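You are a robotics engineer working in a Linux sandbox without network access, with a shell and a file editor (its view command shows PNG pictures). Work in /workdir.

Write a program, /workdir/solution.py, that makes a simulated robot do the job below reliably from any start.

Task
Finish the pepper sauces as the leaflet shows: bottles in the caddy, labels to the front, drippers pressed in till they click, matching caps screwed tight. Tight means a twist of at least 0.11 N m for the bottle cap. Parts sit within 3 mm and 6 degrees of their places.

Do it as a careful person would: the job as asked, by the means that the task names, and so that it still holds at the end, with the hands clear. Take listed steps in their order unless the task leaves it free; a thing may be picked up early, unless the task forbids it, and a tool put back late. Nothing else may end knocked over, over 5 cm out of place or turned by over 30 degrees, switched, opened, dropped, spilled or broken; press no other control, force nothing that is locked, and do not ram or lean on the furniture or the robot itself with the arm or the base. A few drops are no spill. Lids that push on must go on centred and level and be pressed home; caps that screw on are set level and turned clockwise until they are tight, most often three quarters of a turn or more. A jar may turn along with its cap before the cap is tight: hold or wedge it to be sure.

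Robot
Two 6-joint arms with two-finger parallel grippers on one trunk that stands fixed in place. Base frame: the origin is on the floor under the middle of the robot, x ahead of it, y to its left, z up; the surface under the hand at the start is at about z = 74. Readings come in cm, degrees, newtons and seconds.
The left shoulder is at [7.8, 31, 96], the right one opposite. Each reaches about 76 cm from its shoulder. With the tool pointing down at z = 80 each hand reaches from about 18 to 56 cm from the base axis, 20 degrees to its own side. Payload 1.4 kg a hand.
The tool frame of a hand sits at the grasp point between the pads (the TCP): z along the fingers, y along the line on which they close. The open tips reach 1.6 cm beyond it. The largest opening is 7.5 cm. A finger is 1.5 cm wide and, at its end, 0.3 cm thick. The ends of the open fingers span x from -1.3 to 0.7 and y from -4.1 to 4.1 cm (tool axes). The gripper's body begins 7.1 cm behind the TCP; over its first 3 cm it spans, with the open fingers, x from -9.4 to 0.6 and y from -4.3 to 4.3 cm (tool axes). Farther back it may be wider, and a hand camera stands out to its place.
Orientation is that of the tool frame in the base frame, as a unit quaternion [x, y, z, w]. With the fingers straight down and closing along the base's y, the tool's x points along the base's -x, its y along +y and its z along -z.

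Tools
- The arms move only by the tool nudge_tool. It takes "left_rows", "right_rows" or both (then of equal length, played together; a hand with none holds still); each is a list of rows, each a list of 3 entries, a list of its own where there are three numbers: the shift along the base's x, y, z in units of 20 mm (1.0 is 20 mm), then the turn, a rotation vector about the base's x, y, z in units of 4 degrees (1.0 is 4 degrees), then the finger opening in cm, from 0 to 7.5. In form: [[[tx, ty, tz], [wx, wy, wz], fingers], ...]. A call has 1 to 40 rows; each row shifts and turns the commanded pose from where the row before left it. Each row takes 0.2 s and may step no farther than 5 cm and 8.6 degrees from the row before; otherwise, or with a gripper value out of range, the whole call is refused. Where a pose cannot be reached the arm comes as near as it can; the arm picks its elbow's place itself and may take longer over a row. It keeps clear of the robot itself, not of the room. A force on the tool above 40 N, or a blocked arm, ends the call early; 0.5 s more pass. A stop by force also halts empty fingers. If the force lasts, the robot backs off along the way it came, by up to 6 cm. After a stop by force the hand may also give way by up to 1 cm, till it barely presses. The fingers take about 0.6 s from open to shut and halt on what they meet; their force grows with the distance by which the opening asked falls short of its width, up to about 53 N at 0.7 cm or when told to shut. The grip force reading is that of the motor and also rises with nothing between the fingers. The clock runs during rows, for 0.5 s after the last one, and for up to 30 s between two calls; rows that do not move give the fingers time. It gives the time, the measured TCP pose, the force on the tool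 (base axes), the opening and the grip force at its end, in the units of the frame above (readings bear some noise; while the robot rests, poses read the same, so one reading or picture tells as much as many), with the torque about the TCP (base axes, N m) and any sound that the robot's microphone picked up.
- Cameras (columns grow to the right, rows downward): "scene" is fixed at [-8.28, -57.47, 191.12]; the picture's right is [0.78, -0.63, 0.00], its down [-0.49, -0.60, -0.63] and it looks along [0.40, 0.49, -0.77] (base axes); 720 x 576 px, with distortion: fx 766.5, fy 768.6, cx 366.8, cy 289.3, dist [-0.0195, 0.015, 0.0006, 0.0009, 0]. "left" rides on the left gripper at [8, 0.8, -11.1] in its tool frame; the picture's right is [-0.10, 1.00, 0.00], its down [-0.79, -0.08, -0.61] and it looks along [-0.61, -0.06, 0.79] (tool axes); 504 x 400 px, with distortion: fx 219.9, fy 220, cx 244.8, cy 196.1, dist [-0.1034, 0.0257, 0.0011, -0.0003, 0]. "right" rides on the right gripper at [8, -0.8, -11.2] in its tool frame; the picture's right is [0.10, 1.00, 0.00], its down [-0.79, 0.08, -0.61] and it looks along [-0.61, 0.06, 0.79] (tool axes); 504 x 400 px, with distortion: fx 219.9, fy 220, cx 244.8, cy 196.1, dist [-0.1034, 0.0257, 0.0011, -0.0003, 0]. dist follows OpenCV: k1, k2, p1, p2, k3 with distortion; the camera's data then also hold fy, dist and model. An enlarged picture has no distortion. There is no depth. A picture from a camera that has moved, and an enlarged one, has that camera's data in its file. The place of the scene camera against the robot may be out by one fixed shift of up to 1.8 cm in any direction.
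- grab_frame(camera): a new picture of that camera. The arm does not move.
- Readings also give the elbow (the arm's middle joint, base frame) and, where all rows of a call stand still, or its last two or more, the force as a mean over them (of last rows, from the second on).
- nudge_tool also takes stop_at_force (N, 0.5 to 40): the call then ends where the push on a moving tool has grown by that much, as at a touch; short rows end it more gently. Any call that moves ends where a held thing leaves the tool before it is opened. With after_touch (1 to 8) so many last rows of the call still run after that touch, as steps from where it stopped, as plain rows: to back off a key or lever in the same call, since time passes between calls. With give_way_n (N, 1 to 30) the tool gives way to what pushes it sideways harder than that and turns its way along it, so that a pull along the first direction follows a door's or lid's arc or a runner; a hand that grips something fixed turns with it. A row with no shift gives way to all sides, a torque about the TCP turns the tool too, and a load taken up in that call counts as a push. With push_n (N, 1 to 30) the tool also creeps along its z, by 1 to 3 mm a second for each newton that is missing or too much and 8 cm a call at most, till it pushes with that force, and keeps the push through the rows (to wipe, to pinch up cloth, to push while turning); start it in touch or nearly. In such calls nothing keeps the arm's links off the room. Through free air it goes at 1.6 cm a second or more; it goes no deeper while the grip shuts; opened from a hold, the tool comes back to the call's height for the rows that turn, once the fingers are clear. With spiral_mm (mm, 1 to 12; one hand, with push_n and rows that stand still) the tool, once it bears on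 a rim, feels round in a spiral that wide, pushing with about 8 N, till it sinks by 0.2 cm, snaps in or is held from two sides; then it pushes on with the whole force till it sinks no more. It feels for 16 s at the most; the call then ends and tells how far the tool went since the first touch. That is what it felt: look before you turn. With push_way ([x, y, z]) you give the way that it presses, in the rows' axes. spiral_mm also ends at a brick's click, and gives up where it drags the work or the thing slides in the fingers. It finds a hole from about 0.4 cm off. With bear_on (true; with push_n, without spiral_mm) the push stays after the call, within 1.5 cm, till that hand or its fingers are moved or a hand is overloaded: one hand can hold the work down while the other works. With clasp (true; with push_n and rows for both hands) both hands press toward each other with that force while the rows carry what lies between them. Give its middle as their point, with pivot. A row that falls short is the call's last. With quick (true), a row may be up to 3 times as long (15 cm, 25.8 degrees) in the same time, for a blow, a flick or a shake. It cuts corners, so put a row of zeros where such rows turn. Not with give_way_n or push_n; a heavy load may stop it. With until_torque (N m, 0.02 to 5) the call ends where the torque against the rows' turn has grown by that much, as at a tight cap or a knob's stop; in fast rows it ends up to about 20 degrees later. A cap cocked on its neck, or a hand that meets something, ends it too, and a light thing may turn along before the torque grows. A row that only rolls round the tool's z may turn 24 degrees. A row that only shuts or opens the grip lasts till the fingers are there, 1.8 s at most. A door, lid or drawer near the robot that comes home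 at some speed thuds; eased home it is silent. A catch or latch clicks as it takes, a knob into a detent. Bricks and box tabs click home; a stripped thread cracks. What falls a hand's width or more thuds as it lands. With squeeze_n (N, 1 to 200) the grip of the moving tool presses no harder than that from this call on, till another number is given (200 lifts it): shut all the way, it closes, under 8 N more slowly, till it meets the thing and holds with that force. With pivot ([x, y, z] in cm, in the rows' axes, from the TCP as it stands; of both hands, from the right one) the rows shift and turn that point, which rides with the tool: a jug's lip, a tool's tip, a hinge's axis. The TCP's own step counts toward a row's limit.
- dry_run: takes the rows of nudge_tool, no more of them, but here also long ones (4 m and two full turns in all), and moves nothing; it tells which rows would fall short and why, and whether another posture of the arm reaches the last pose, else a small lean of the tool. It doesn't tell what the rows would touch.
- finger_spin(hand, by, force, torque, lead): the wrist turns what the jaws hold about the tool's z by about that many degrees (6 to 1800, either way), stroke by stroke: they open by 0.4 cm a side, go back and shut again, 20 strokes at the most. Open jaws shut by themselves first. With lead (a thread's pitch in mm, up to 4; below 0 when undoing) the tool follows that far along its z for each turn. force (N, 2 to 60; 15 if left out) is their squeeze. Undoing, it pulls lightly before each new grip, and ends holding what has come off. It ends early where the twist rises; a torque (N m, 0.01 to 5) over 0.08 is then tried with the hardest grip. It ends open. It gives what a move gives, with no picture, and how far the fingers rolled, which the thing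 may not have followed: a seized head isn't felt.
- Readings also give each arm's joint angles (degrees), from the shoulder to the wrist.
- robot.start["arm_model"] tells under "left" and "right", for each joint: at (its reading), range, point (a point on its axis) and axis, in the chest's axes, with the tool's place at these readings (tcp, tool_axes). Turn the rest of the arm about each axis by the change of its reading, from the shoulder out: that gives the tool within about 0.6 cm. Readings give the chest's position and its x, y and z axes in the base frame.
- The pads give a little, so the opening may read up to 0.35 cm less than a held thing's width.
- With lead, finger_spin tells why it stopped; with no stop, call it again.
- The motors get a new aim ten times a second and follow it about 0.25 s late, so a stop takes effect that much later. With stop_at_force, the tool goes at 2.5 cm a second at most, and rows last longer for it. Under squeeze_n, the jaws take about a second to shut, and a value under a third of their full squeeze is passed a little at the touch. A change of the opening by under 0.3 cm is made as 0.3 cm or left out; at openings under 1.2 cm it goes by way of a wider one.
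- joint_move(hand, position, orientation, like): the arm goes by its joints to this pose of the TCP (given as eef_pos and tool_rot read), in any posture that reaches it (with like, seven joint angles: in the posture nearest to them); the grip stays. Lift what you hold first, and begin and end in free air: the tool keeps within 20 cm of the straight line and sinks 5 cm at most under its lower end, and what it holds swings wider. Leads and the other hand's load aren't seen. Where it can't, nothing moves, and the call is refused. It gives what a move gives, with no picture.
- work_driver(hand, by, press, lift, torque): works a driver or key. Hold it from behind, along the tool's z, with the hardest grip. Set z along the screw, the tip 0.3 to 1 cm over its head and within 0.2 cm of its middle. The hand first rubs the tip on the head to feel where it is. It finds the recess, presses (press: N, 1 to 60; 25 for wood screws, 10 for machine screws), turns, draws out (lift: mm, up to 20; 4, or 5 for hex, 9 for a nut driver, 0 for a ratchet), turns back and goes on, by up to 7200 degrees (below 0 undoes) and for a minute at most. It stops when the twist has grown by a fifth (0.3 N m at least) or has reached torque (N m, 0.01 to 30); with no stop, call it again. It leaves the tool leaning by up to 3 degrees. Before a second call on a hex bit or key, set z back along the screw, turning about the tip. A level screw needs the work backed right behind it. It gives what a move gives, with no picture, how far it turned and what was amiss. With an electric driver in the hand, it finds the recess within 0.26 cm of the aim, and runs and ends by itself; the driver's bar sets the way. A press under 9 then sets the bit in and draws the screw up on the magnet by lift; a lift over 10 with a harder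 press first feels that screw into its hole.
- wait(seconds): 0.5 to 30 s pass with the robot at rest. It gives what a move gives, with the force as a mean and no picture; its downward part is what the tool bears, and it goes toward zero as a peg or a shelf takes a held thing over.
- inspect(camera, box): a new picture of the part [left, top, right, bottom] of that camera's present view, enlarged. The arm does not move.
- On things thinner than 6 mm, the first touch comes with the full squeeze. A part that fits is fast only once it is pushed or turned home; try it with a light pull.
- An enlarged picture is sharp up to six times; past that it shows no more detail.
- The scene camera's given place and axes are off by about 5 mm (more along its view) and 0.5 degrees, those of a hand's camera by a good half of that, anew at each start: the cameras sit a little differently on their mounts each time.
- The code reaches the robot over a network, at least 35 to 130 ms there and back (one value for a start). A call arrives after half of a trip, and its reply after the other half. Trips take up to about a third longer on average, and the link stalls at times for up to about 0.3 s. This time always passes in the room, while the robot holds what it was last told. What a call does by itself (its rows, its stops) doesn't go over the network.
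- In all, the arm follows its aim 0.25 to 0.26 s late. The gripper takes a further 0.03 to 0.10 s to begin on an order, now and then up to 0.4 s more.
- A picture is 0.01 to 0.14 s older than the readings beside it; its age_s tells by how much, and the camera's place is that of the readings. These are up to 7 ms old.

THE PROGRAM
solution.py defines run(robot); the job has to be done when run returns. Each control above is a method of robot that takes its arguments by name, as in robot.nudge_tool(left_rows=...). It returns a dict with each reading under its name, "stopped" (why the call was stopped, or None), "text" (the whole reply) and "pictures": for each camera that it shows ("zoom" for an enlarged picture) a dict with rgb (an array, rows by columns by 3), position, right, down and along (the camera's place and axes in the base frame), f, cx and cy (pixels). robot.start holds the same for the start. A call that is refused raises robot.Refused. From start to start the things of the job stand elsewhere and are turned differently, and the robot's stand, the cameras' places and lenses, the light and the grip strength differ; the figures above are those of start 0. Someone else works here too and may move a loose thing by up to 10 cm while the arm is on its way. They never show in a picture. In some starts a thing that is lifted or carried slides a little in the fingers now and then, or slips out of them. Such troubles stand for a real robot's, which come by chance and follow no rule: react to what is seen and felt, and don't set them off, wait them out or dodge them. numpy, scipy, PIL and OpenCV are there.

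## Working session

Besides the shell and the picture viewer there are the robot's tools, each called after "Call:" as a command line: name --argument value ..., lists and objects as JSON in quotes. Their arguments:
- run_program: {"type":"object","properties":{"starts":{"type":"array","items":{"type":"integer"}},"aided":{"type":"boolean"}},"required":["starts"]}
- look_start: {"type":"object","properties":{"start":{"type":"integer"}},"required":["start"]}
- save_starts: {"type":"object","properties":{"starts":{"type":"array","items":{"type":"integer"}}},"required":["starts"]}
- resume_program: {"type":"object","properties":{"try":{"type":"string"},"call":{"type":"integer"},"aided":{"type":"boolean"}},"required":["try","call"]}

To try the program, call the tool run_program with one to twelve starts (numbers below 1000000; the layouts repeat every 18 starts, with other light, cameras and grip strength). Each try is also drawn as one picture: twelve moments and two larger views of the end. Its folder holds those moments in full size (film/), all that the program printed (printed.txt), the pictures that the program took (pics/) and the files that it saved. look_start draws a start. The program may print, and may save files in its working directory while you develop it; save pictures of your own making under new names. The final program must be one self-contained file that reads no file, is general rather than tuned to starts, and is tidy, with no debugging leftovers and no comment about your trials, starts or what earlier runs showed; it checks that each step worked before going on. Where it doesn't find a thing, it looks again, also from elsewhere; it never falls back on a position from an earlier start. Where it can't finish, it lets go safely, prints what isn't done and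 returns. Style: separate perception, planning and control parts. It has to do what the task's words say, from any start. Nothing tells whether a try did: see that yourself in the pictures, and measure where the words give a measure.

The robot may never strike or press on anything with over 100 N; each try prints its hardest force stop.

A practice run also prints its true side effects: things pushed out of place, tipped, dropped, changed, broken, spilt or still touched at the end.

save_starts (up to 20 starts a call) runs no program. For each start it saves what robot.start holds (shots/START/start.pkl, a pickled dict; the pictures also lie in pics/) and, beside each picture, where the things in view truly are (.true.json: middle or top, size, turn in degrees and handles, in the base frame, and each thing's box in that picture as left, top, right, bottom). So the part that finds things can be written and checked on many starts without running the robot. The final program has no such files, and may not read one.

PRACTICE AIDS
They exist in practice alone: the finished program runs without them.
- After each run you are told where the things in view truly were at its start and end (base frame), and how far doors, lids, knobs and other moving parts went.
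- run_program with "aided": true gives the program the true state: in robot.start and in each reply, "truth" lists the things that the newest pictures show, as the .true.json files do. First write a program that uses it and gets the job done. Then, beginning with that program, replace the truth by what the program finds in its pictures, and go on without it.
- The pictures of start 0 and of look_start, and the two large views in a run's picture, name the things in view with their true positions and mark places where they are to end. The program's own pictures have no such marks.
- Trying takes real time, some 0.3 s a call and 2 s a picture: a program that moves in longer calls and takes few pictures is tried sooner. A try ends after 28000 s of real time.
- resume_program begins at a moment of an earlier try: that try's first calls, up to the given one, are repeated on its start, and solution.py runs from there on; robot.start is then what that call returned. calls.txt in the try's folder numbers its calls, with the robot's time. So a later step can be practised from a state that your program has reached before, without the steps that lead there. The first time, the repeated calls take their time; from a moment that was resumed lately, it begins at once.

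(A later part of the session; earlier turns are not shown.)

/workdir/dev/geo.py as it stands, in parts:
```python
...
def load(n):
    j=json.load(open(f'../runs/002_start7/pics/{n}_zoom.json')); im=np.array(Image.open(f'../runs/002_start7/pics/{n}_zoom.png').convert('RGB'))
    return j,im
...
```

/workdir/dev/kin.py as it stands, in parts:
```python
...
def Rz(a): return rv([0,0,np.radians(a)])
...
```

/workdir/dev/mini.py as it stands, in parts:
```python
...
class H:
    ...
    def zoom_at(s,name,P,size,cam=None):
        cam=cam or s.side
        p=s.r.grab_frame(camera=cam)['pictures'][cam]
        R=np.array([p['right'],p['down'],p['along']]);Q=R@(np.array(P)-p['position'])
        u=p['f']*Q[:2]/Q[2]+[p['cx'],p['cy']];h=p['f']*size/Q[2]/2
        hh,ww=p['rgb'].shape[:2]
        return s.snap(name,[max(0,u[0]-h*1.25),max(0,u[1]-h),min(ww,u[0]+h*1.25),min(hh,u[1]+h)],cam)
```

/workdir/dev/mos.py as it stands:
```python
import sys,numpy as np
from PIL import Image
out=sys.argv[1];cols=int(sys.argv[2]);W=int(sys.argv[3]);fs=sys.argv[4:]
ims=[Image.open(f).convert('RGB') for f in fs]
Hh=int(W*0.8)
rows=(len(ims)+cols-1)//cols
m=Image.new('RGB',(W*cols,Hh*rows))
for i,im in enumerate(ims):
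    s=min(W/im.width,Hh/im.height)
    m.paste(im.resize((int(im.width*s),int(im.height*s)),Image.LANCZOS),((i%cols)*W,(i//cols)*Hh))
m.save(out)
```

Call:
run_program --starts '[16]' --aided true

```text
start 16: the program ran to its end; ended at 72 s after 94 calls; force stops 0; side effects: none; picture: runs/005_start16/film.png
truly, at the start (base frame, cm): sauce caddy middle [32.9, -1.3, 76.0], turned -83.0 degrees; pepper sauce bottle middle [44.8, 16.2, 79.9], turned 134.0 degrees; pepper sauce bottle middle [43.4, 32.8, 79.9], turned -161.0 degrees; pepper sauce bottle middle [23.2, 14.4, 79.9], turned -98.0 degrees; dripper middle [26.9, -20.2, 76.0], turned -75.0 degrees; bottle cap middle [50.7, -29.3, 75.7], turned -90.0 degrees; dripper middle [28.2, -25.0, 76.0], turned -75.0 degrees; bottle cap middle [50.1, -16.6, 75.7], turned -84.0 degrees; dripper middle [29.5, -29.8, 76.0], turned -75.0 degrees; bottle cap middle [38.0, -32.9, 75.7], turned -113.0 degrees; dripper rest middle [28.2, -25.0, 74.8], turned -75.0 degrees; measuring cup middle [25.0, -61.0, 93.6], turned -90.0 degrees; leaflet middle [66.6, -22.0, 87.3], turned 90.0 degrees; rice jar middle [36.5, -63.0, 99.2], turned -80.0 degrees
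truly, at the end (base frame, cm): sauce caddy middle [32.9, -1.3, 76.0], turned -83.0 degrees; pepper sauce bottle middle [44.8, 16.2, 79.9], turned 134.0 degrees; pepper sauce bottle middle [43.4, 32.8, 79.9], turned -161.0 degrees; pepper sauce bottle middle [23.2, 14.4, 79.9], turned -98.0 degrees; dripper middle [26.9, -20.2, 76.0], turned -75.0 degrees; bottle cap middle [50.7, -29.3, 75.7], turned -90.0 degrees; dripper middle [28.2, -25.0, 76.0], turned -75.0 degrees; bottle cap middle [50.1, -16.6, 75.7], turned -84.0 degrees; dripper middle [29.5, -29.8, 76.0], turned -75.0 degrees; bottle cap middle [38.0, -32.9, 75.7], turned -113.0 degrees; dripper rest middle [28.2, -25.0, 74.8], turned -75.0 degrees; leaflet middle [65.6, 26.9, 87.3], turned -90.0 degrees; leaflet middle [66.6, -22.0, 87.3], turned 90.0 degrees
r [-0.02 -0.18  0.55] [-0.33  0.13 -2.03] [0.6, -0.1, 0.4] None 1.2
left err [ 0.5   0.02 -0.56] [ 0.37 -1.85 -1.3 ] [0.0, 0.1, -1.0] None 0.79
left err [-0.54  0.12  0.21] [-1.43 -1.24  0.13] [-2.4, 1.7, -1.3] None 2.34
left err [-0.02 -0.06  0.63] [-0.33  0.22  1.04] [0.7, 1.0, -0.1] None 1.29
left err [-0.05 -0.06 -1.62] [0.16 0.95 0.75] [0.2, 1.8, -1.1] None 0.75
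left err [ 0.07 -0.16  1.01] [ 0.69 -3.44  2.06] [-4.3, -0.8, -2.2] None 1.57
left err [-0.3  -0.05  0.5 ] [-0.23  0.92 -1.15] [0.5, 0.7, 0.2] None 1.34
left err [ 0.47  0.04 -0.52] [ 0.   -1.49 -1.15] [-5.0, -0.5, -0.2] None 0.67
left err [-0.46  0.07 -0.96] [-1.65  3.18 -1.21] [4.4, 0.0, 0.4] None 1.01
left err [-0.05 -0.04  0.1 ] [-1.01 -0.25  1.37] [3.4, 0.8, 0.2] None 1.19
left err [ 0.82  0.18 -0.49] [-0.05 -2.21  1.11] [0.0, -0.2, -0.8] None 0.7
left err [-0.44 -0.5   1.02] [0.46 0.   1.49] [2.5, -0.3, 1.2] None 1.07
right err [1.87 0.69 2.88] [-0.85 12.18 -4.89] [2.4, 0.6, 1.3] None 1.15
right err [1.9  0.68 6.83] [-1.01 11.91 -4.71] [2.4, -0.3, 0.3] None 0.77
right err [1.9  0.69 2.83] [-1.03 12.05 -4.71] [2.0, -0.3, 0.3] None 0.54
right err [-0.23  0.02  0.16] [-0.21  0.   -0.57] [0.1, -1.6, 0.9] None 0.61
right err [ 0.29  0.04 -0.03] [-0.34 -0.74  0.67] [-0.3, 0.2, 0.6] None 0.94
right err [ 0.48  0.11 -0.62] [ 0.15 -1.15  0.87] [-0.6, 0.6, -1.0] None 0.77
right err [-0.07  0.1   0.19] [ 0.76 -0.48  0.06] [-2.3, -1.1, -0.1] None 0.94
right err [-0.08  0.06  0.48] [ 0.21  1.07 -0.18] [-0.6, -0.3, 1.8] None 0.96
right err [-0.37 -0.09 -0.86] [ 0.02  0.7  -0.07] [0.8, -0.2, -1.2] None 0.7
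right err [-0.73 -0.22  0.07] [-0.85  2.92 -1.96] [2.1, -0.1, 1.0] None 1.48
right err [0.73 0.02 0.71] [ 0.16 -2.59  0.96] [0.6, 0.2, 1.2] None 0.99
right err [ 0.45  0.11 -0.26] [ 0.12 -1.97  0.85] [0.2, 0.0, -1.0] None 0.71
right err [ 0.1  -0.11  0.15] [ 0.4  -0.75 -0.12] [-1.8, -0.1, 0.0] None 0.83
right err [-0.24 -0.17  0.55] [-0.02  1.66 -0.26] [0.2, 0.0, 1.4] None 1.26
right err [-0.37  0.06 -1.23] [-0.2   1.05 -0.07] [0.9, 0.9, -1.5] None 0.71
right err [0.91 0.22 0.73] [ 0.55 -3.28  0.4 ] [-2.7, 0.0, 0.5] None 0.74
right err [-0.58  0.    0.33] [-0.28  2.16 -0.05] [0.7, -0.1, 0.2] None 0.98
right err [-0.42  0.   -1.25] [-0.19  1.48 -0.3 ] [1.3, 0.5, -1.1] None 0.7
right err [ 0.33 -0.21  0.79] [ 0.57 -1.15  1.37] [-1.9, -1.2, -0.5] None 1.46
left err [-0.24  0.76  0.58] [0.65 0.48 1.87] [1.3, -0.9, 1.8] None 1.68
right err [-0.35  0.12 -0.46] [-1.13  0.32 -3.73] [3.0, 0.9, 0.0] None 2.08
```

```bash
cd /workdir/runs/005_start16; python3 ../../dev/mos.py ../../pics/z.png 4 500 b0.png b1.png b2.png b3.png n0.png n1.png n4.png n5.png d0.png d1.png c0.png c2.png g0.png g1.png g2.png b4.png
```

```text
(no output)
```

View /workdir/pics/z.png

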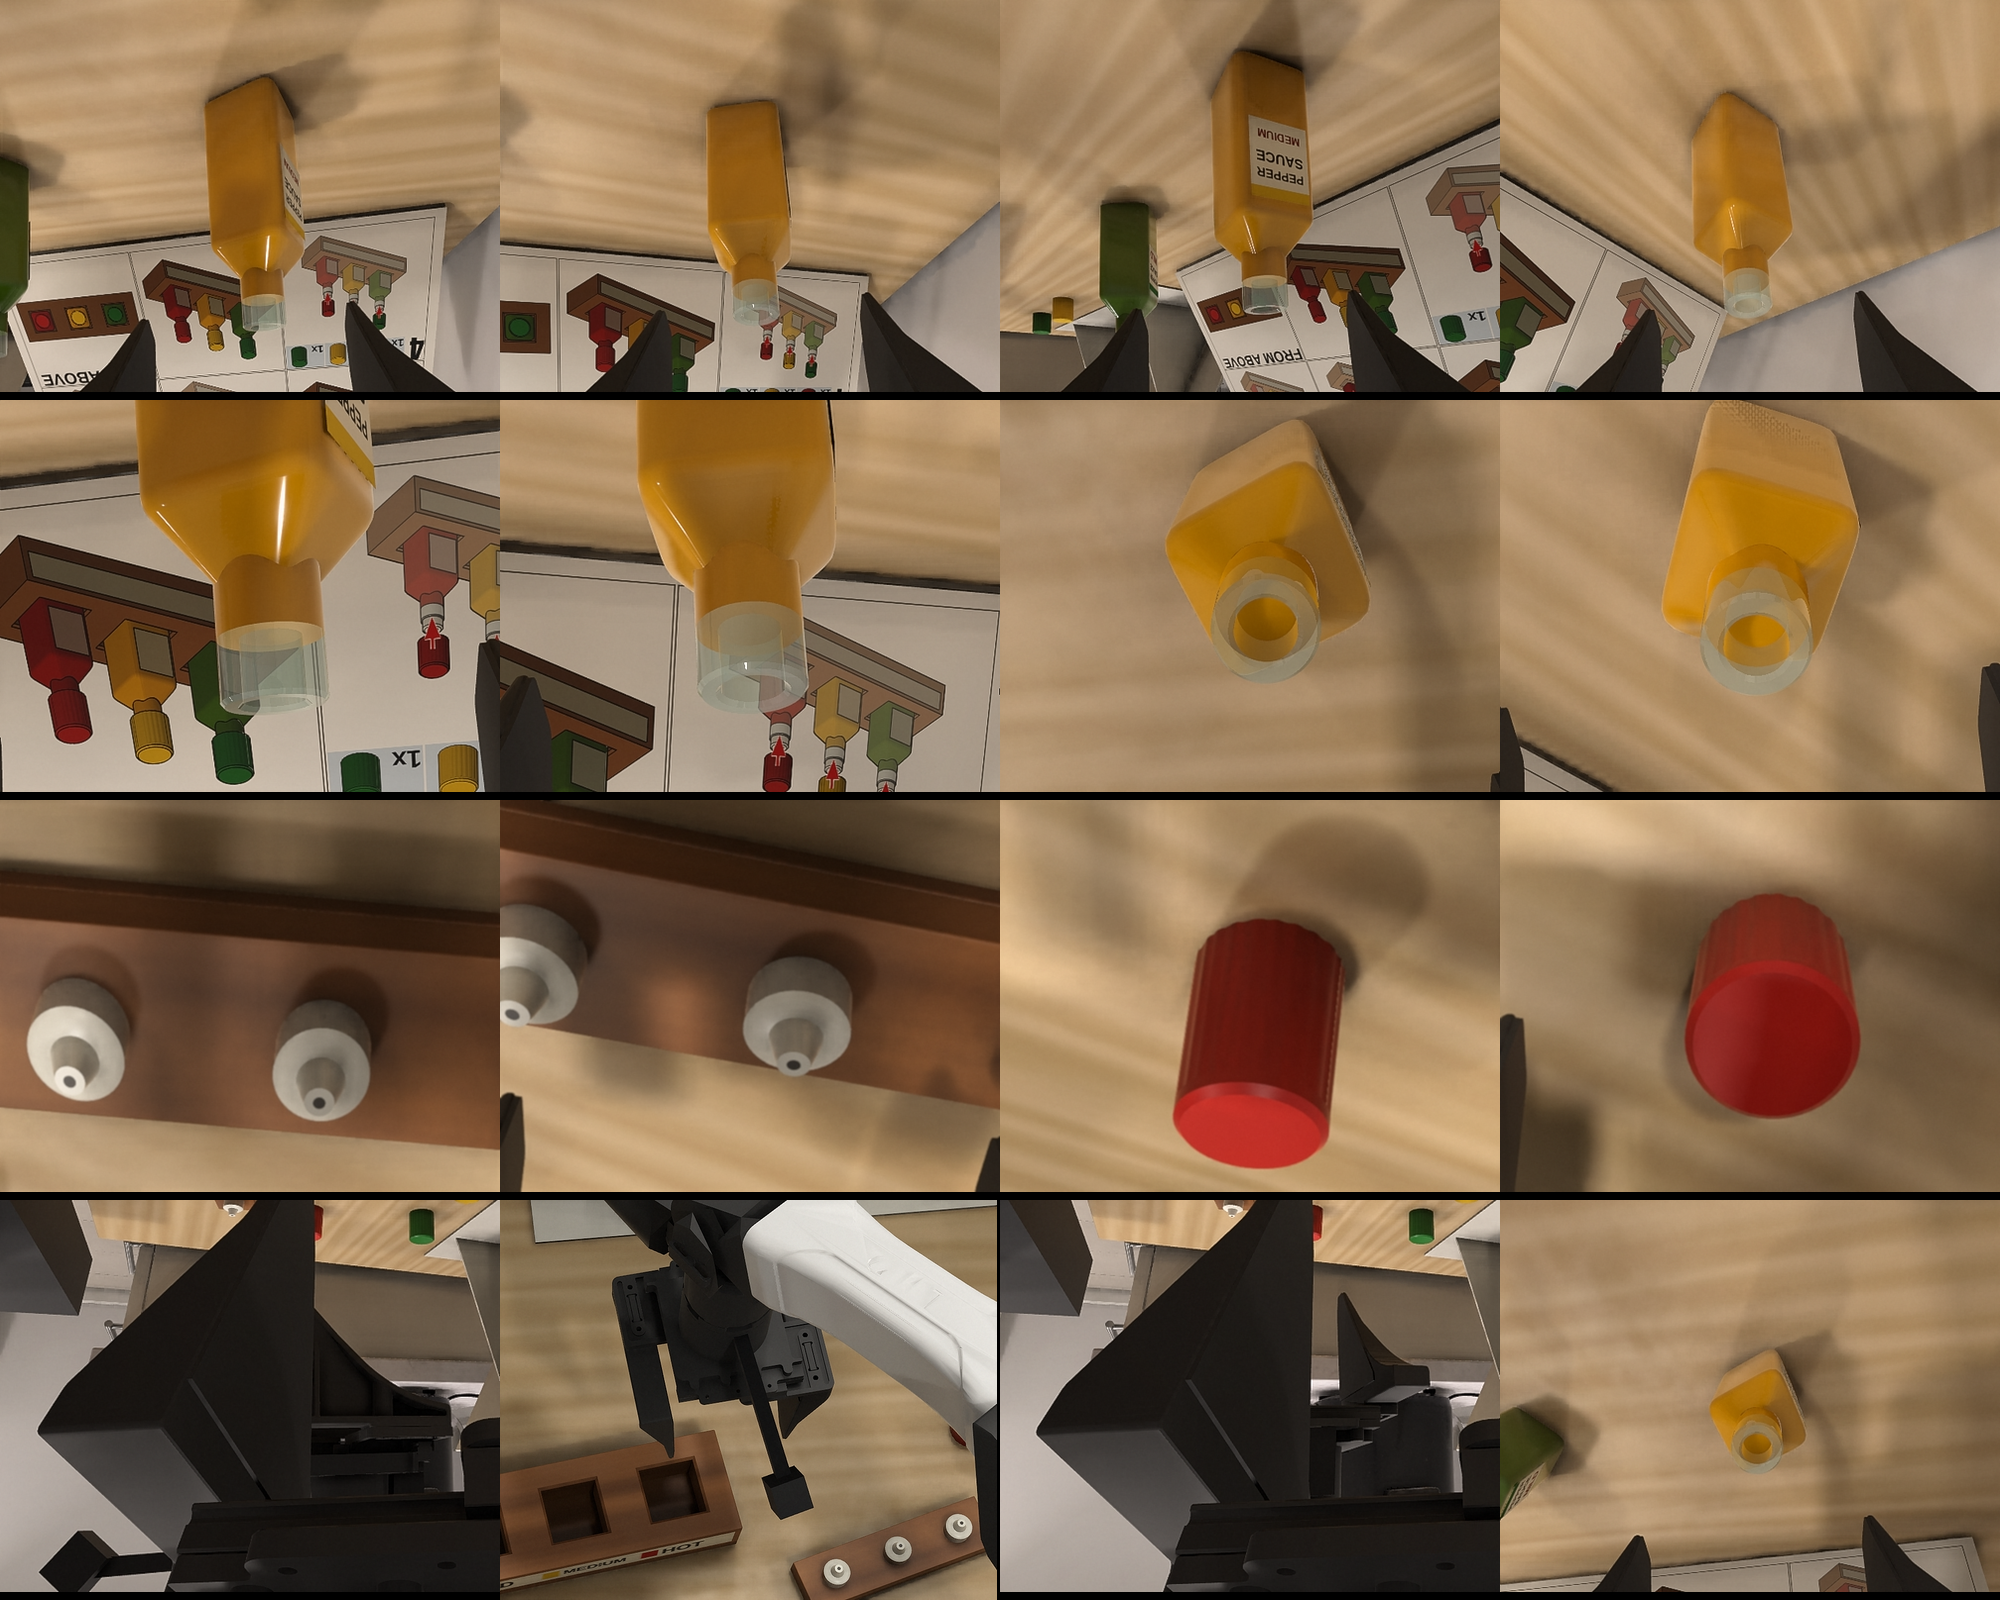

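```bash
cd /workdir/dev; cat > fit0.py <<'EOF'
import numpy as np, cv2
from scipy.spatial.transform import Rotation as Rot
from scipy.ndimage import gaussian_filter1d

def frame(R=None,p=(0,0,0)):
    T=np.eye(4); T[:3,3]=p
    if R is not None: T[:3,:3]=R
    return T
def apply(T,P): return np.asarray(P)@T[:3,:3].T+T[:3,3]
inv=np.linalg.inv

class View:
    def __init__(s,pic):
        rgb=np.asarray(pic['rgb']); s.f=float(pic['f']); s.c=np.array([pic['cx'],pic['cy']],float)
        if 'dist' in pic:
            K=np.array([[s.f,0,s.c[0]],[0,pic.get('fy',s.f),s.c[1]],[0,0,1]]); K2=K.copy(); K2[1,1]=s.f
            rgb=cv2.undistort(rgb,K,np.asarray(pic['dist'],float),None,K2)
        s.rgb=rgb; s.log=np.log(rgb.astype(np.float32)+20)
        s.T=frame(Rot.from_matrix(np.array([pic['right'],pic['down'],pic['along']]).T).as_matrix(),pic['position'])
        s.dark=np.zeros(rgb.shape[:2],np.uint8)
    def project(s,P):
        Q=(np.asarray(P)-s.T[:3,3])@s.T[:3,:3]
        return s.f*Q[...,:2]/np.maximum(Q[...,2:],1e-3)+s.c
    def ray(s,u):
        u=np.asarray(u,float); d=np.concatenate([(u-s.c)/s.f,np.ones(u.shape[:-1]+(1,))],-1)
        return d@s.T[:3,:3].T
    def on_plane(s,u,z):
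        d=s.ray(u); return s.T[:3,3]+d*((z-s.T[2,3])/d[...,2:])

class Loft:
    """sections: z, half x, half y, corner radius, marked"""
    def __init__(s,sections,at=(0,0),hole=False):
        s.S=np.array(sections,float); s.at=np.array([*at,0.]); s.hole=hole
        s.sharp=s.S[:,3].max()==0
        k=1 if s.sharp else 9
        a=np.concatenate([np.linspace(0,np.pi/2,k)+i*np.pi/2 for i in range(4)])
        sg=np.repeat([[1,1],[-1,1],[-1,-1],[1,-1]],k,0)
        n=np.c_[np.cos(a),np.sin(a)]
        s.V=np.array([np.c_[sg*[x-r+1e-4,y-r+1e-4]+r*n,np.full(len(a),z)] for z,x,y,r,_ in s.S])+s.at
        V=s.V; W=np.roll(V,-1,1)
        N=np.cross(W[1:]-V[:-1],V[1:]-W[:-1])
        s.N=N/np.linalg.norm(N,axis=2,keepdims=True)
    def depth(s,P):
        P=P-s.at; z=P[...,2]
        x,y,r=(np.interp(z,s.S[:,0],s.S[:,i]) for i in (1,2,3))
        dx=np.abs(P[...,0])-x+r; dy=np.abs(P[...,1])-y+r
        d=r-np.hypot(np.maximum(dx,0),np.maximum(dy,0))-np.minimum(np.maximum(dx,dy),0)
        return np.minimum(d,np.minimum(z-s.S[0,0],s.S[-1,0]-z+s.hole))
    def select(s,eye):
        V=s.V
        facing=np.einsum('ijk,ijk->ij',s.N,eye-V[:-1])>0
        m=V.shape[1]
        F=np.vstack([np.full((1,m),eye[2]<V[0,0,2]),facing,np.full((1,m),eye[2]>V[-1,0,2])])
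        marked=s.S[:,4][:,None]
        ring=((F[:-1]!=F[1:])&(marked>=0))|((F[:-1]|F[1:])&(marked>0))
        prev=np.roll(facing,1,1)
        side=(facing|prev) if s.sharp else (facing!=prev)
        if s.hole: ring=np.broadcast_to(marked>0,ring.shape); side=side&False
        return ring,side
    def segs(s,sel):
        ring,side=sel; V=s.V; W=np.roll(V,-1,1)
        return np.vstack([V[ring],V[:-1][side]]),np.vstack([W[ring],V[1:][side]])

class Shape:
    def __init__(s,lofts): s.L=lofts
    def contains(s,P,margin=0.03):
        m=np.any([l.depth(P)>margin for l in s.L if not l.hole],0)
        for l in s.L:
            if l.hole: m&=l.depth(P)<-margin
        return m
    def segs(s,sels):
        a=[l.segs(x) for l,x in zip(s.L,sels)]
        return np.vstack([x[0] for x in a]),np.vstack([x[1] for x in a])
    def sample(s,view,T,spacing=5.,others=()):
        eye=apply(inv(T),view.T[:3,3])
        sels=[l.select(eye) for l in s.L]
        A,B=s.segs(sels)
        ln=np.linalg.norm(view.project(apply(T,A))-view.project(apply(T,B)),axis=1)
        ln=np.minimum(ln,3000); cum=np.r_[0,np.cumsum(ln)]
        at=np.arange(spacing/2,cum[-1],spacing); i=np.searchsorted(cum,at)-1; t=(at-cum[i])/ln[i]
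        P=A[i]+t[:,None]*(B-A)[i]
        d=eye-P; d/=np.linalg.norm(d,axis=1,keepdims=True)
        ray=P[:,None]+d[:,None]*np.r_[0,np.geomspace(0.1,12,36)][None,:,None]
        ok=~s.contains(ray).any(1)
        for sh,To in others: ok&=~sh.contains(apply(inv(To)@T,ray)).any(1)
        u=view.project(apply(T,P)); h,w=view.rgb.shape[:2]
        ok&=(u[:,0]>4)&(u[:,1]>4)&(u[:,0]<w-5)&(u[:,1]<h-5)
        return P[ok],(B-A)[i][ok],(sels,i[ok],t[ok])

def find_edges(view,u,n,reach):
    s=np.arange(-reach-3,reach+4,dtype=np.float32)
    tang=n[:,::-1]*[1,-1]
    G=u[:,None,None]+n[:,None,None]*s[None,:,None,None]+tang[:,None,None]*np.array([-2,-1,0,1,2.])[None,None,:,None]
    G=G.astype(np.float32).reshape(len(u),-1,2)
    prof=cv2.remap(view.log,G[...,0],G[...,1],cv2.INTER_LINEAR,borderMode=cv2.BORDER_REPLICATE).reshape(len(u),len(s),5,3).mean(2)
    g=gaussian_filter1d(prof,1.0,axis=1,order=1,mode='nearest')
    lum=g.mean(2,keepdims=True)
    g=np.sqrt(lum[...,0]**2+3*((g-lum)**2).sum(2))
    a,b,c=g[:,2:-4],g[:,3:-3],g[:,4:-2]
    peak=(b>a)&(b>=c)&(b>0.012)
    off=s[3:-3]+0.5*(a-c)/np.minimum(a-2*b+c,-1e-6)
    return off,np.where(peak,b,0)

def fit(view,shape,T,sig,reaches=(12,8,5,3,3),others=(),dbg=False):
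    T0=T.copy(); T=T.copy(); piv=np.mean([l.V.mean((0,1)) for l in shape.L],0)
    Wp=np.diag(1/np.r_[sig[:3],np.radians(sig[3:])]**2)
    for reach in reaches:
        P,D,idx=shape.sample(view,T,others=others)
        if len(P)<8: return T,0,None
        u=view.project(apply(T,P)); d=view.project(apply(T,P+1e-2*D))-u
        n=d[:,::-1]*[1,-1]/np.linalg.norm(d,axis=1,keepdims=True)
        off,g=find_edges(view,u,n,reach)
        for sigma in np.geomspace(reach*0.6,max(reach*0.25,0.7),4):
            X=apply(T,P); cur=((view.project(X)-u)*n).sum(1)
            w=np.sqrt(np.minimum(g,0.08)/0.08)*np.exp(-0.5*((off-cur[:,None])/sigma)**2)
            k=w.argmax(1); r=np.arange(len(P)); res=off[r,k]-cur; wt=w[r,k]
            Q=(X-view.T[:3,3])@view.T[:3,:3]
            a=np.c_[n,-(n*Q[:,:2]).sum(1)/Q[:,2]]*(view.f/Q[:,2:])@view.T[:3,:3].T
            c=apply(T,piv); J=np.c_[a,np.cross(X-c,a)]
            H=J.T@(J*wt[:,None])/(2*sigma)**2
            e=np.r_[apply(T0,piv)-c,Rot.from_matrix(T0[:3,:3]@T[:3,:3].T).as_rotvec()]
            x=np.linalg.solve(H+Wp,J.T@(wt*res)/(2*sigma)**2+Wp@e)
            R=Rot.from_rotvec(x[3:]).as_matrix()@T[:3,:3]
            T=frame(R,c+x[:3]-R@piv)
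    good=(wt>0.1)&(np.abs(res)<1.2)
    return T,good.mean(),dict(P=P,u=u,n=n,hit=u+n*(res+cur)[:,None],wt=wt,good=good,idx=idx,res=res,cov=inv(H+Wp))

def draw(view,shape,T,info=None,k=2,others=()):
    im=cv2.resize(view.rgb,None,fx=k,fy=k,interpolation=cv2.INTER_CUBIC)
    if info is None:
        P=shape.sample(view,T,others=others)[0]; good=np.ones(len(P),bool)
    else: P=info['P']; good=info['good']
    for p,g in zip(view.project(apply(T,P)),good):
        cv2.circle(im,(int((p[0]+.5)*k),int((p[1]+.5)*k)),1,(0,255,255) if g else (255,0,255),-1)
    return im

def caddy(g):
    return Shape([Loft([(0,11.8,4,0,-1),(4,11.8,4,0,1)])]+[Loft([(1,g['pi'],g['pi'],0,0),(4-g['pc'],g['pi'],g['pi'],0,1),(4,g['po'],g['po'],0,1)],(x*g['pitch'],0),hole=True) for x in (-1,0,1)])
def bottle(g):
    return Shape([Loft([(0,2,2,g['br'],0),(g['bs'],2,2,g['br'],0),(g['bt'],g['ba'],g['ba'],g['br2'],-1)]),
                  Loft([(g['bt']-.5,g['nr'],g['nr'],g['nr'],-1),(g['liq'],g['nr'],g['nr'],g['nr'],1),(11.8,g['nr'],g['nr'],g['nr'],1)]),
                  Loft([(11,g['ni'],g['ni'],g['ni'],0),(11.8,g['ni'],g['ni'],g['ni'],1)],hole=True)])
def rnd(z,r,m): return (z,r,r,r,m)
def cap(g): return Shape([Loft([rnd(0,g['cr'],0),rnd(3.5-g['cc'],g['cr'],1),rnd(3.5,g['ct'],1)])])
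def dripper_lofts(g,at=(0,0),z=0): return [Loft([rnd(z,g['dr'],0),rnd(z+g['dh'],g['dr'],1)],at),Loft([rnd(z+g['dh'],g['d1'],0),rnd(z+g['dt'],g['d2'],1)],at),Loft([rnd(z+g['dt']-.2,g['d3'],0),rnd(z+g['dt'],g['d3'],1)],at,hole=True)]
def rest(g): return Shape([Loft([(0,7.5,2,0,-1),(1.6,7.5,2,0,1)])]+sum([dripper_lofts(g,(x*5,0),1.6) for x in (-1,0,1)],[]))
G=dict(pi=2.08,po=2.28,pc=0.22,pitch=7.6,br=0.4,bs=7.9,bt=9.5,ba=0.85,br2=0.3,nr=1.1,liq=10.5,ni=0.65,cr=1.48,cc=0.15,ct=1.35,dr=1.0,dh=0.95,d1=0.48,d2=0.28,dt=1.7,d3=0.12)
EOF
cat > an3.py <<'EOF'
from fit0 import *
from kin import *
import pickle
from PIL import Image
def init(view,shape,T,mask):
    # shift so that the model's silhouette overlaps the mask best
    m=np.zeros(mask.shape,np.uint8)
    for l in shape.L:
        if not l.hole: cv2.fillConvexPoly(m,cv2.convexHull(view.project(apply(T,l.V.reshape(-1,3))).astype(np.int32)),1)
    k=cv2.dilate(m,np.ones((15,15),np.uint8)).astype('f4')*-1+2*m
    pad=90
    r=cv2.matchTemplate(cv2.copyMakeBorder(mask.astype('f4'),pad,pad,pad,pad,cv2.BORDER_CONSTANT),k,cv2.TM_CCORR)
    sh=np.array(cv2.minMaxLoc(r)[3])-pad
    c=apply(T,shape.L[0].V.mean((0,1))); a=view.ray(view.project(c)); b=view.ray(view.project(c)+sh)
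    R=Rot.align_vectors([b],[a])[0].as_matrix()
    return frame(R,view.T[:3,3]-R@view.T[:3,3])@T
if __name__=='__main__':
  ims=[];data=[]
  for run in ['004_start16','004_start34']:
    for side in ['right','left']:
      print(run,side)
      for k in range(14):
        d=pickle.load(open(f'../runs/{run}/{side}{k}.pkl','rb')); v=View(d['pic'])
        Tt=frame(Rz(-83),[32.9,-1.3,74]); sh=caddy(G)
        L=v.log; mask=((L[...,0]-L[...,1])>0.25)&((L[...,0]-L[...,1])<0.75)
        T=init(v,sh,Tt,mask)
        T,q,info=fit(v,sh,T,[2,2,2,5,5,5],(16,12,8,5,3,3,2))
        E=Tt@inv(T)
        p=np.array(d['read'][side+'_eef_pos']); Rt=Rot.from_quat(d['read'][side+'_tool_rot']).as_matrix()
        w=np.degrees(Rot.from_matrix(E[:3,:3]).as_rotvec())
        print(k,round(q,2),'dp',(apply(E,p)-p).round(2),'dw',w.round(1),'tool',(Rt.T@w).round(1),np.array(d['read'][side+'_joint angles'])[[0,1,3,4,5,6]])
        if k<2: ims.append(draw(v,sh,T,info,1))
        data.append((run,side,k,T,q))
  pickle.dump(data,open('cad.pkl','wb'))
  Image.fromarray(np.vstack([np.hstack(ims[:4]),np.hstack(ims[4:])])).save('../pics/z.png')
EOF
time python3 an3.py
```

```text
004_start16 right
0 0.82 dp [ 0.96 -0.13  0.1 ] dw [-3.6 -2.   3.6] tool [ 0.3  4.  -3.7] [ 56.3  46.2  55.4  77.4  89.4 -56.9]
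1 0.78 dp [ 0.72 -0.9  -0.11] dw [-2.8 -1.1  4.3] tool [ 3.1  0.6 -4.2] [52.3 40.2 64.4 77.  89.6 19.6]
2 0.73 dp [ 0.51 -0.87 -0.23] dw [-3.7 -1.6  3.2] tool [ 3.1  0.8 -4. ] [47.8 22.7 94.6 50.1 92.7 13.4]
3 0.75 dp [ 1.1  -0.8  -0.05] dw [-2.8  0.1  4.3] tool [ 2.5  0.9 -4.4] [42.7 26.1 81.4 70.6 90.6 26. ]
4 0.74 dp [ 0.87 -0.99 -0.19] dw [-2.1 -1.2  3.6] tool [ 2.3  0.6 -3.6] [43.  26.9 78.7 74.3 90.2 -0.5]
5 0.73 dp [ 0.47 -0.89 -0.13] dw [-4.  -1.1  3.3] tool [ 3.8 -1.7 -3.4] [45.2 27.8 81.7 70.1 90.2 53.2]
6 0.81 dp [ 0.71 -0.56 -0.08] dw [-2.8 -1.7  3.3] tool [ 0.8  2.9 -3.6] [ 44.8  32.   77.   61.3  79.8 -44.9]
7 0.75 dp [ 0.4  -0.62 -0.11] dw [-3.5 -0.8  3.9] tool [ 3.5 -0.8 -3.9] [42.2 35.6 66.8 76.4 89.2 42.8]
8 0.85 dp [ 0.99 -0.72 -0.5 ] dw [-3.1 -1.6  2.4] tool [ 0.6  3.1 -2.8] [ 45.3  29.9  84.8  49.   73.5 -40.6]
9 0.77 dp [ 0.67 -0.6  -0.36] dw [-2.7 -2.   2.9] tool [ 0.5  2.7 -3.4] [ 39.    7.3 105.5  51.7  70.7 -51. ]
10 0.86 dp [ 0.89 -0.97 -0.26] dw [-3.4 -1.4  2.7] tool [ 1.3  2.4 -3.6] [ 40.9  11.5 109.3  35.4  79.6 -21.8]
11 0.88 dp [ 0.86 -0.85 -0.18] dw [-4.4 -0.5  3.1] tool [ 3.4  0.5 -4.2] [48.3 35.  71.9 59.1 98.3 36.8]
12 0.9 dp [ 1.14 -0.92 -0.24] dw [-3.9 -0.7  2.5] tool [ 2.5  2.2 -3.3] [48.9 39.6 65.9 59.7 91.2  4.1]
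13 0.79 dp [ 0.46 -0.61 -0.25] dw [-3.8  0.7  4.1] tool [ 3.7 -0.9 -4.1] [36.6 39.5 65.1 75.7 90.6 59.3]
004_start16 left
0 0.85 dp [ 0.52  0.83 -0.93] dw [ 1.1  2.2 -1.1] tool [1.5 2.1 0.7] [ 48.   15.9  96.2  54.5  87.1 -10. ]
1 0.97 dp [ 0.14  0.75 -1.04] dw [ 1.1  1.4 -0.7] tool [ 1.9  0.4 -0.1] [ 53.6  26.8  80.1  59.8  69.3 -57.8]
2 0.86 dp [-0.32  0.75 -0.98] dw [ 0.6  0.4 -1.2] tool [0.6 0.5 1.2] [ 53.4  29.2  79.8  69.2  88.5 -53.8]
3 0.91 dp [ 0.12  0.56 -1.14] dw [ 1.6  1.4 -1.8] tool [1.7 1.9 1.2] [ 51.   24.3  86.6  49.   79.5 -26.4]
4 0.9 dp [ 0.22  0.54 -1.  ] dw [ 0.8  1.8 -1.7] tool [1.5 1.6 1.3] [ 43.5  21.5  89.   55.   85.7 -13.9]
5 0.83 dp [ 0.41  0.8  -0.8 ] dw [ 0.3  1.  -1.3] tool [0.3 1.  1.3] [45.3 36.7 69.6 72.3 89.  11.4]
6 0.83 dp [ 0.46  0.98 -0.97] dw [ 2.3  1.8 -1.3] tool [-2.1  1.5  1.8] [ 54.4  31.5  71.7  70.9 102.2  61.9]
7 0.94 dp [ 0.73  0.71 -1.06] dw [ 2.3  2.8 -1.3] tool [-2.   2.4  2.2] [ 53.3  46.2  47.2  73.7 110.8  62.2]
8 0.94 dp [ 0.45  0.71 -0.91] dw [ 1.8  2.6 -1.4] tool [0.5 3.1 1.3] [45.5 19.3 93.7 44.5 95.3 12. ]
9 0.91 dp [-0.11  0.42 -0.66] dw [ 1.3  1.1 -1.1] tool [1.7 1.  0.4] [ 43.2  28.9  82.9  54.3  69.4 -56.2]
10 0.94 dp [ 0.27  0.62 -1.05] dw [ 1.1  1.5 -1.5] tool [1.8 1.4 0.8] [ 48.4  30.6  73.8  54.1  77.  -29.2]
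11 0.82 dp [ 0.53  0.92 -0.89] dw [ 1.5  1.1 -1.2] tool [-1.3  1.4  1.2] [53.4 48.3 52.3 78.1 89.2 40.5]
12 0.88 dp [ 0.36  0.8  -0.69] dw [ 0.7  2.4 -0.9] tool [-0.3  2.5  0.9] [39.5 33.9 78.2 69.8 89.3 29.3]
13 0.96 dp [ 0.71  1.2  -0.92] dw [ 0.2  4.  -1.8] tool [-1.3  3.5  2.2] [ 39.7  27.8  81.2  66.  102.3  64.1]
004_start34 right
0 0.9 dp [ 0.55 -0.07 -0.05] dw [-4.  -3.2  3. ] tool [ 1.4  4.9 -3. ] [ 56.5  46.3  54.9  77.7  89.5 -56.1]
1 0.82 dp [ 0.63 -0.74 -0.25] dw [-3.1 -0.7  4.8] tool [ 3.1  1.1 -4.7] [52.6 41.  63.1 77.6 89.6 20. ]
2 0.81 dp [ 0.09 -1.2  -0.34] dw [-4.3 -0.3  3.1] tool [ 3.1  2.1 -3.8] [47.9 22.5 95.1 51.4 92.9 14.2]
3 0.79 dp [ 0.85 -0.42 -0.17] dw [-2.9 -0.8  3.9] tool [ 2.9  0.1 -4. ] [43.  26.6 80.8 70.6 90.8 26.2]
4 0.78 dp [ 0.96 -0.78 -0.31] dw [-2.3 -0.4  3. ] tool [ 1.9  1.2 -3. ] [43.4 27.  78.5 74.1 90.3  0.1]
5 0.46 dp [ 0.18 -1.08  0.23] dw [-2.4  2.8 -1.1] tool [2.8 2.4 1.1] [45.6 27.9 81.3 70.5 90.3 53.6]
6 0.86 dp [ 0.48 -0.55 -0.17] dw [-3.  -1.8  2.2] tool [ 1.2  3.  -2.5] [ 45.   32.   77.1  60.7  80.  -44.5]
7 0.81 dp [ 0.36 -0.42 -0.22] dw [-3.4 -0.3  4.5] tool [ 3.4 -0.2 -4.5] [42.5 35.1 67.4 76.2 89.5 43.1]
8 0.95 dp [ 0.93 -0.62 -0.68] dw [-3.1 -1.3  2.2] tool [ 0.3  3.1 -2.5] [ 45.6  29.6  85.3  48.3  73.1 -41.1]
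9 0.9 dp [ 0.73 -0.46 -0.45] dw [-2.9 -1.5  2.6] tool [ 0.1  2.9 -3. ] [ 39.    7.5 105.6  51.4  70.5 -51. ]
10 0.9 dp [ 0.73 -0.88 -0.49] dw [-3.5 -1.1  3.5] tool [ 0.7  2.7 -4.2] [ 41.5  11.8 109.3  35.3  80.  -21.7]
11 0.73 dp [ 0.46 -0.01 -0.2 ] dw [-6.1 -2.6  2.6] tool [ 5.5 -1.3 -4.3] [48.3 35.6 70.8 59.7 98.6 36.9]
12 0.92 dp [ 0.93 -0.8  -0.4 ] dw [-4.1 -1.1  2.4] tool [ 2.8  2.2 -3.3] [49.1 40.  65.  59.4 91.1  3.2]
13 0.92 dp [ 0.53 -0.46 -0.44] dw [-3.6  1.2  4.4] tool [ 3.8 -0.4 -4.5] [37.  40.  64.3 76.1 90.7 59.6]
004_start34 left
0 0.79 dp [ 0.37  0.69 -1.06] dw [ 1.6  2.2 -0.9] tool [1.2 2.5 0.6] [ 47.9  16.1  95.8  54.7  87.4 -10.2]
1 0.93 dp [ 0.16  0.64 -1.1 ] dw [ 1.6  1.2 -0. ] tool [ 1.6  1.  -0.7] [ 53.3  27.4  79.2  60.2  69.4 -57.9]
2 0.72 dp [ 0.02  0.64 -1.1 ] dw [ 0.6  2.2 -1.1] tool [ 2.3 -0.1  1.1] [ 53.3  28.7  81.   68.4  88.6 -53.4]
3 0.82 dp [-0.05  0.6  -1.24] dw [ 2.6  1.4 -2.2] tool [1.7 2.8 1.7] [ 51.   24.6  86.3  49.3  79.8 -26.6]
4 0.8 dp [ 0.02  0.18 -1.13] dw [ 0.9  1.3 -2. ] tool [1.1 1.5 1.8] [ 43.1  21.6  89.6  54.2  85.6 -13.9]
5 0.72 dp [ 0.4   0.64 -1.1 ] dw [ 0.1  0.8 -1.5] tool [0.4 0.7 1.5] [45.4 37.4 68.7 72.7 89.3 11.6]
6 0.69 dp [ 0.34  0.89 -1.06] dw [ 2.1  2.2 -2.1] tool [-1.9  1.8  2.6] [ 54.1  31.9  72.5  70.4 101.9  62. ]
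7 0.87 dp [ 0.73  0.36 -1.34] dw [ 2.   3.6 -1.1] tool [-2.   3.1  2. ] [ 53.5  46.4  47.8  72.8 110.7  62.6]
8 0.86 dp [ 0.38  0.63 -1.11] dw [ 2.3  3.1 -0.4] tool [-0.1  3.8  0.5] [45.5 19.9 93.2 44.9 95.5 12.3]
9 0.89 dp [-0.04  0.26 -0.78] dw [ 1.6  1.3 -0.4] tool [ 1.6  1.3 -0.3] [ 43.1  29.3  82.7  54.3  69.6 -56.1]
10 0.88 dp [ 0.18  0.45 -1.09] dw [ 1.6  1.5 -2.3] tool [2.  1.8 1.5] [ 48.4  30.7  74.2  53.6  76.7 -29.8]
11 0.76 dp [ 0.96  0.72 -0.98] dw [ 1.3  2.9 -1.6] tool [-0.7  3.1  1.6] [53.5 48.4 52.3 78.  89.3 40.9]
12 0.78 dp [ 0.31  0.63 -0.95] dw [ 0.8  3.1 -0.5] tool [-0.3  3.2  0.5] [39.3 33.7 78.4 69.9 89.4 29.2]
13 0.92 dp [ 0.52  0.99 -0.98] dw [ 0.3  3.8 -2. ] tool [-1.4  3.3  2.4] [ 39.4  28.   80.9  66.3 102.3  64.4]
real	0m4.588s
user	0m4.351s
sys	0m0.215s
```

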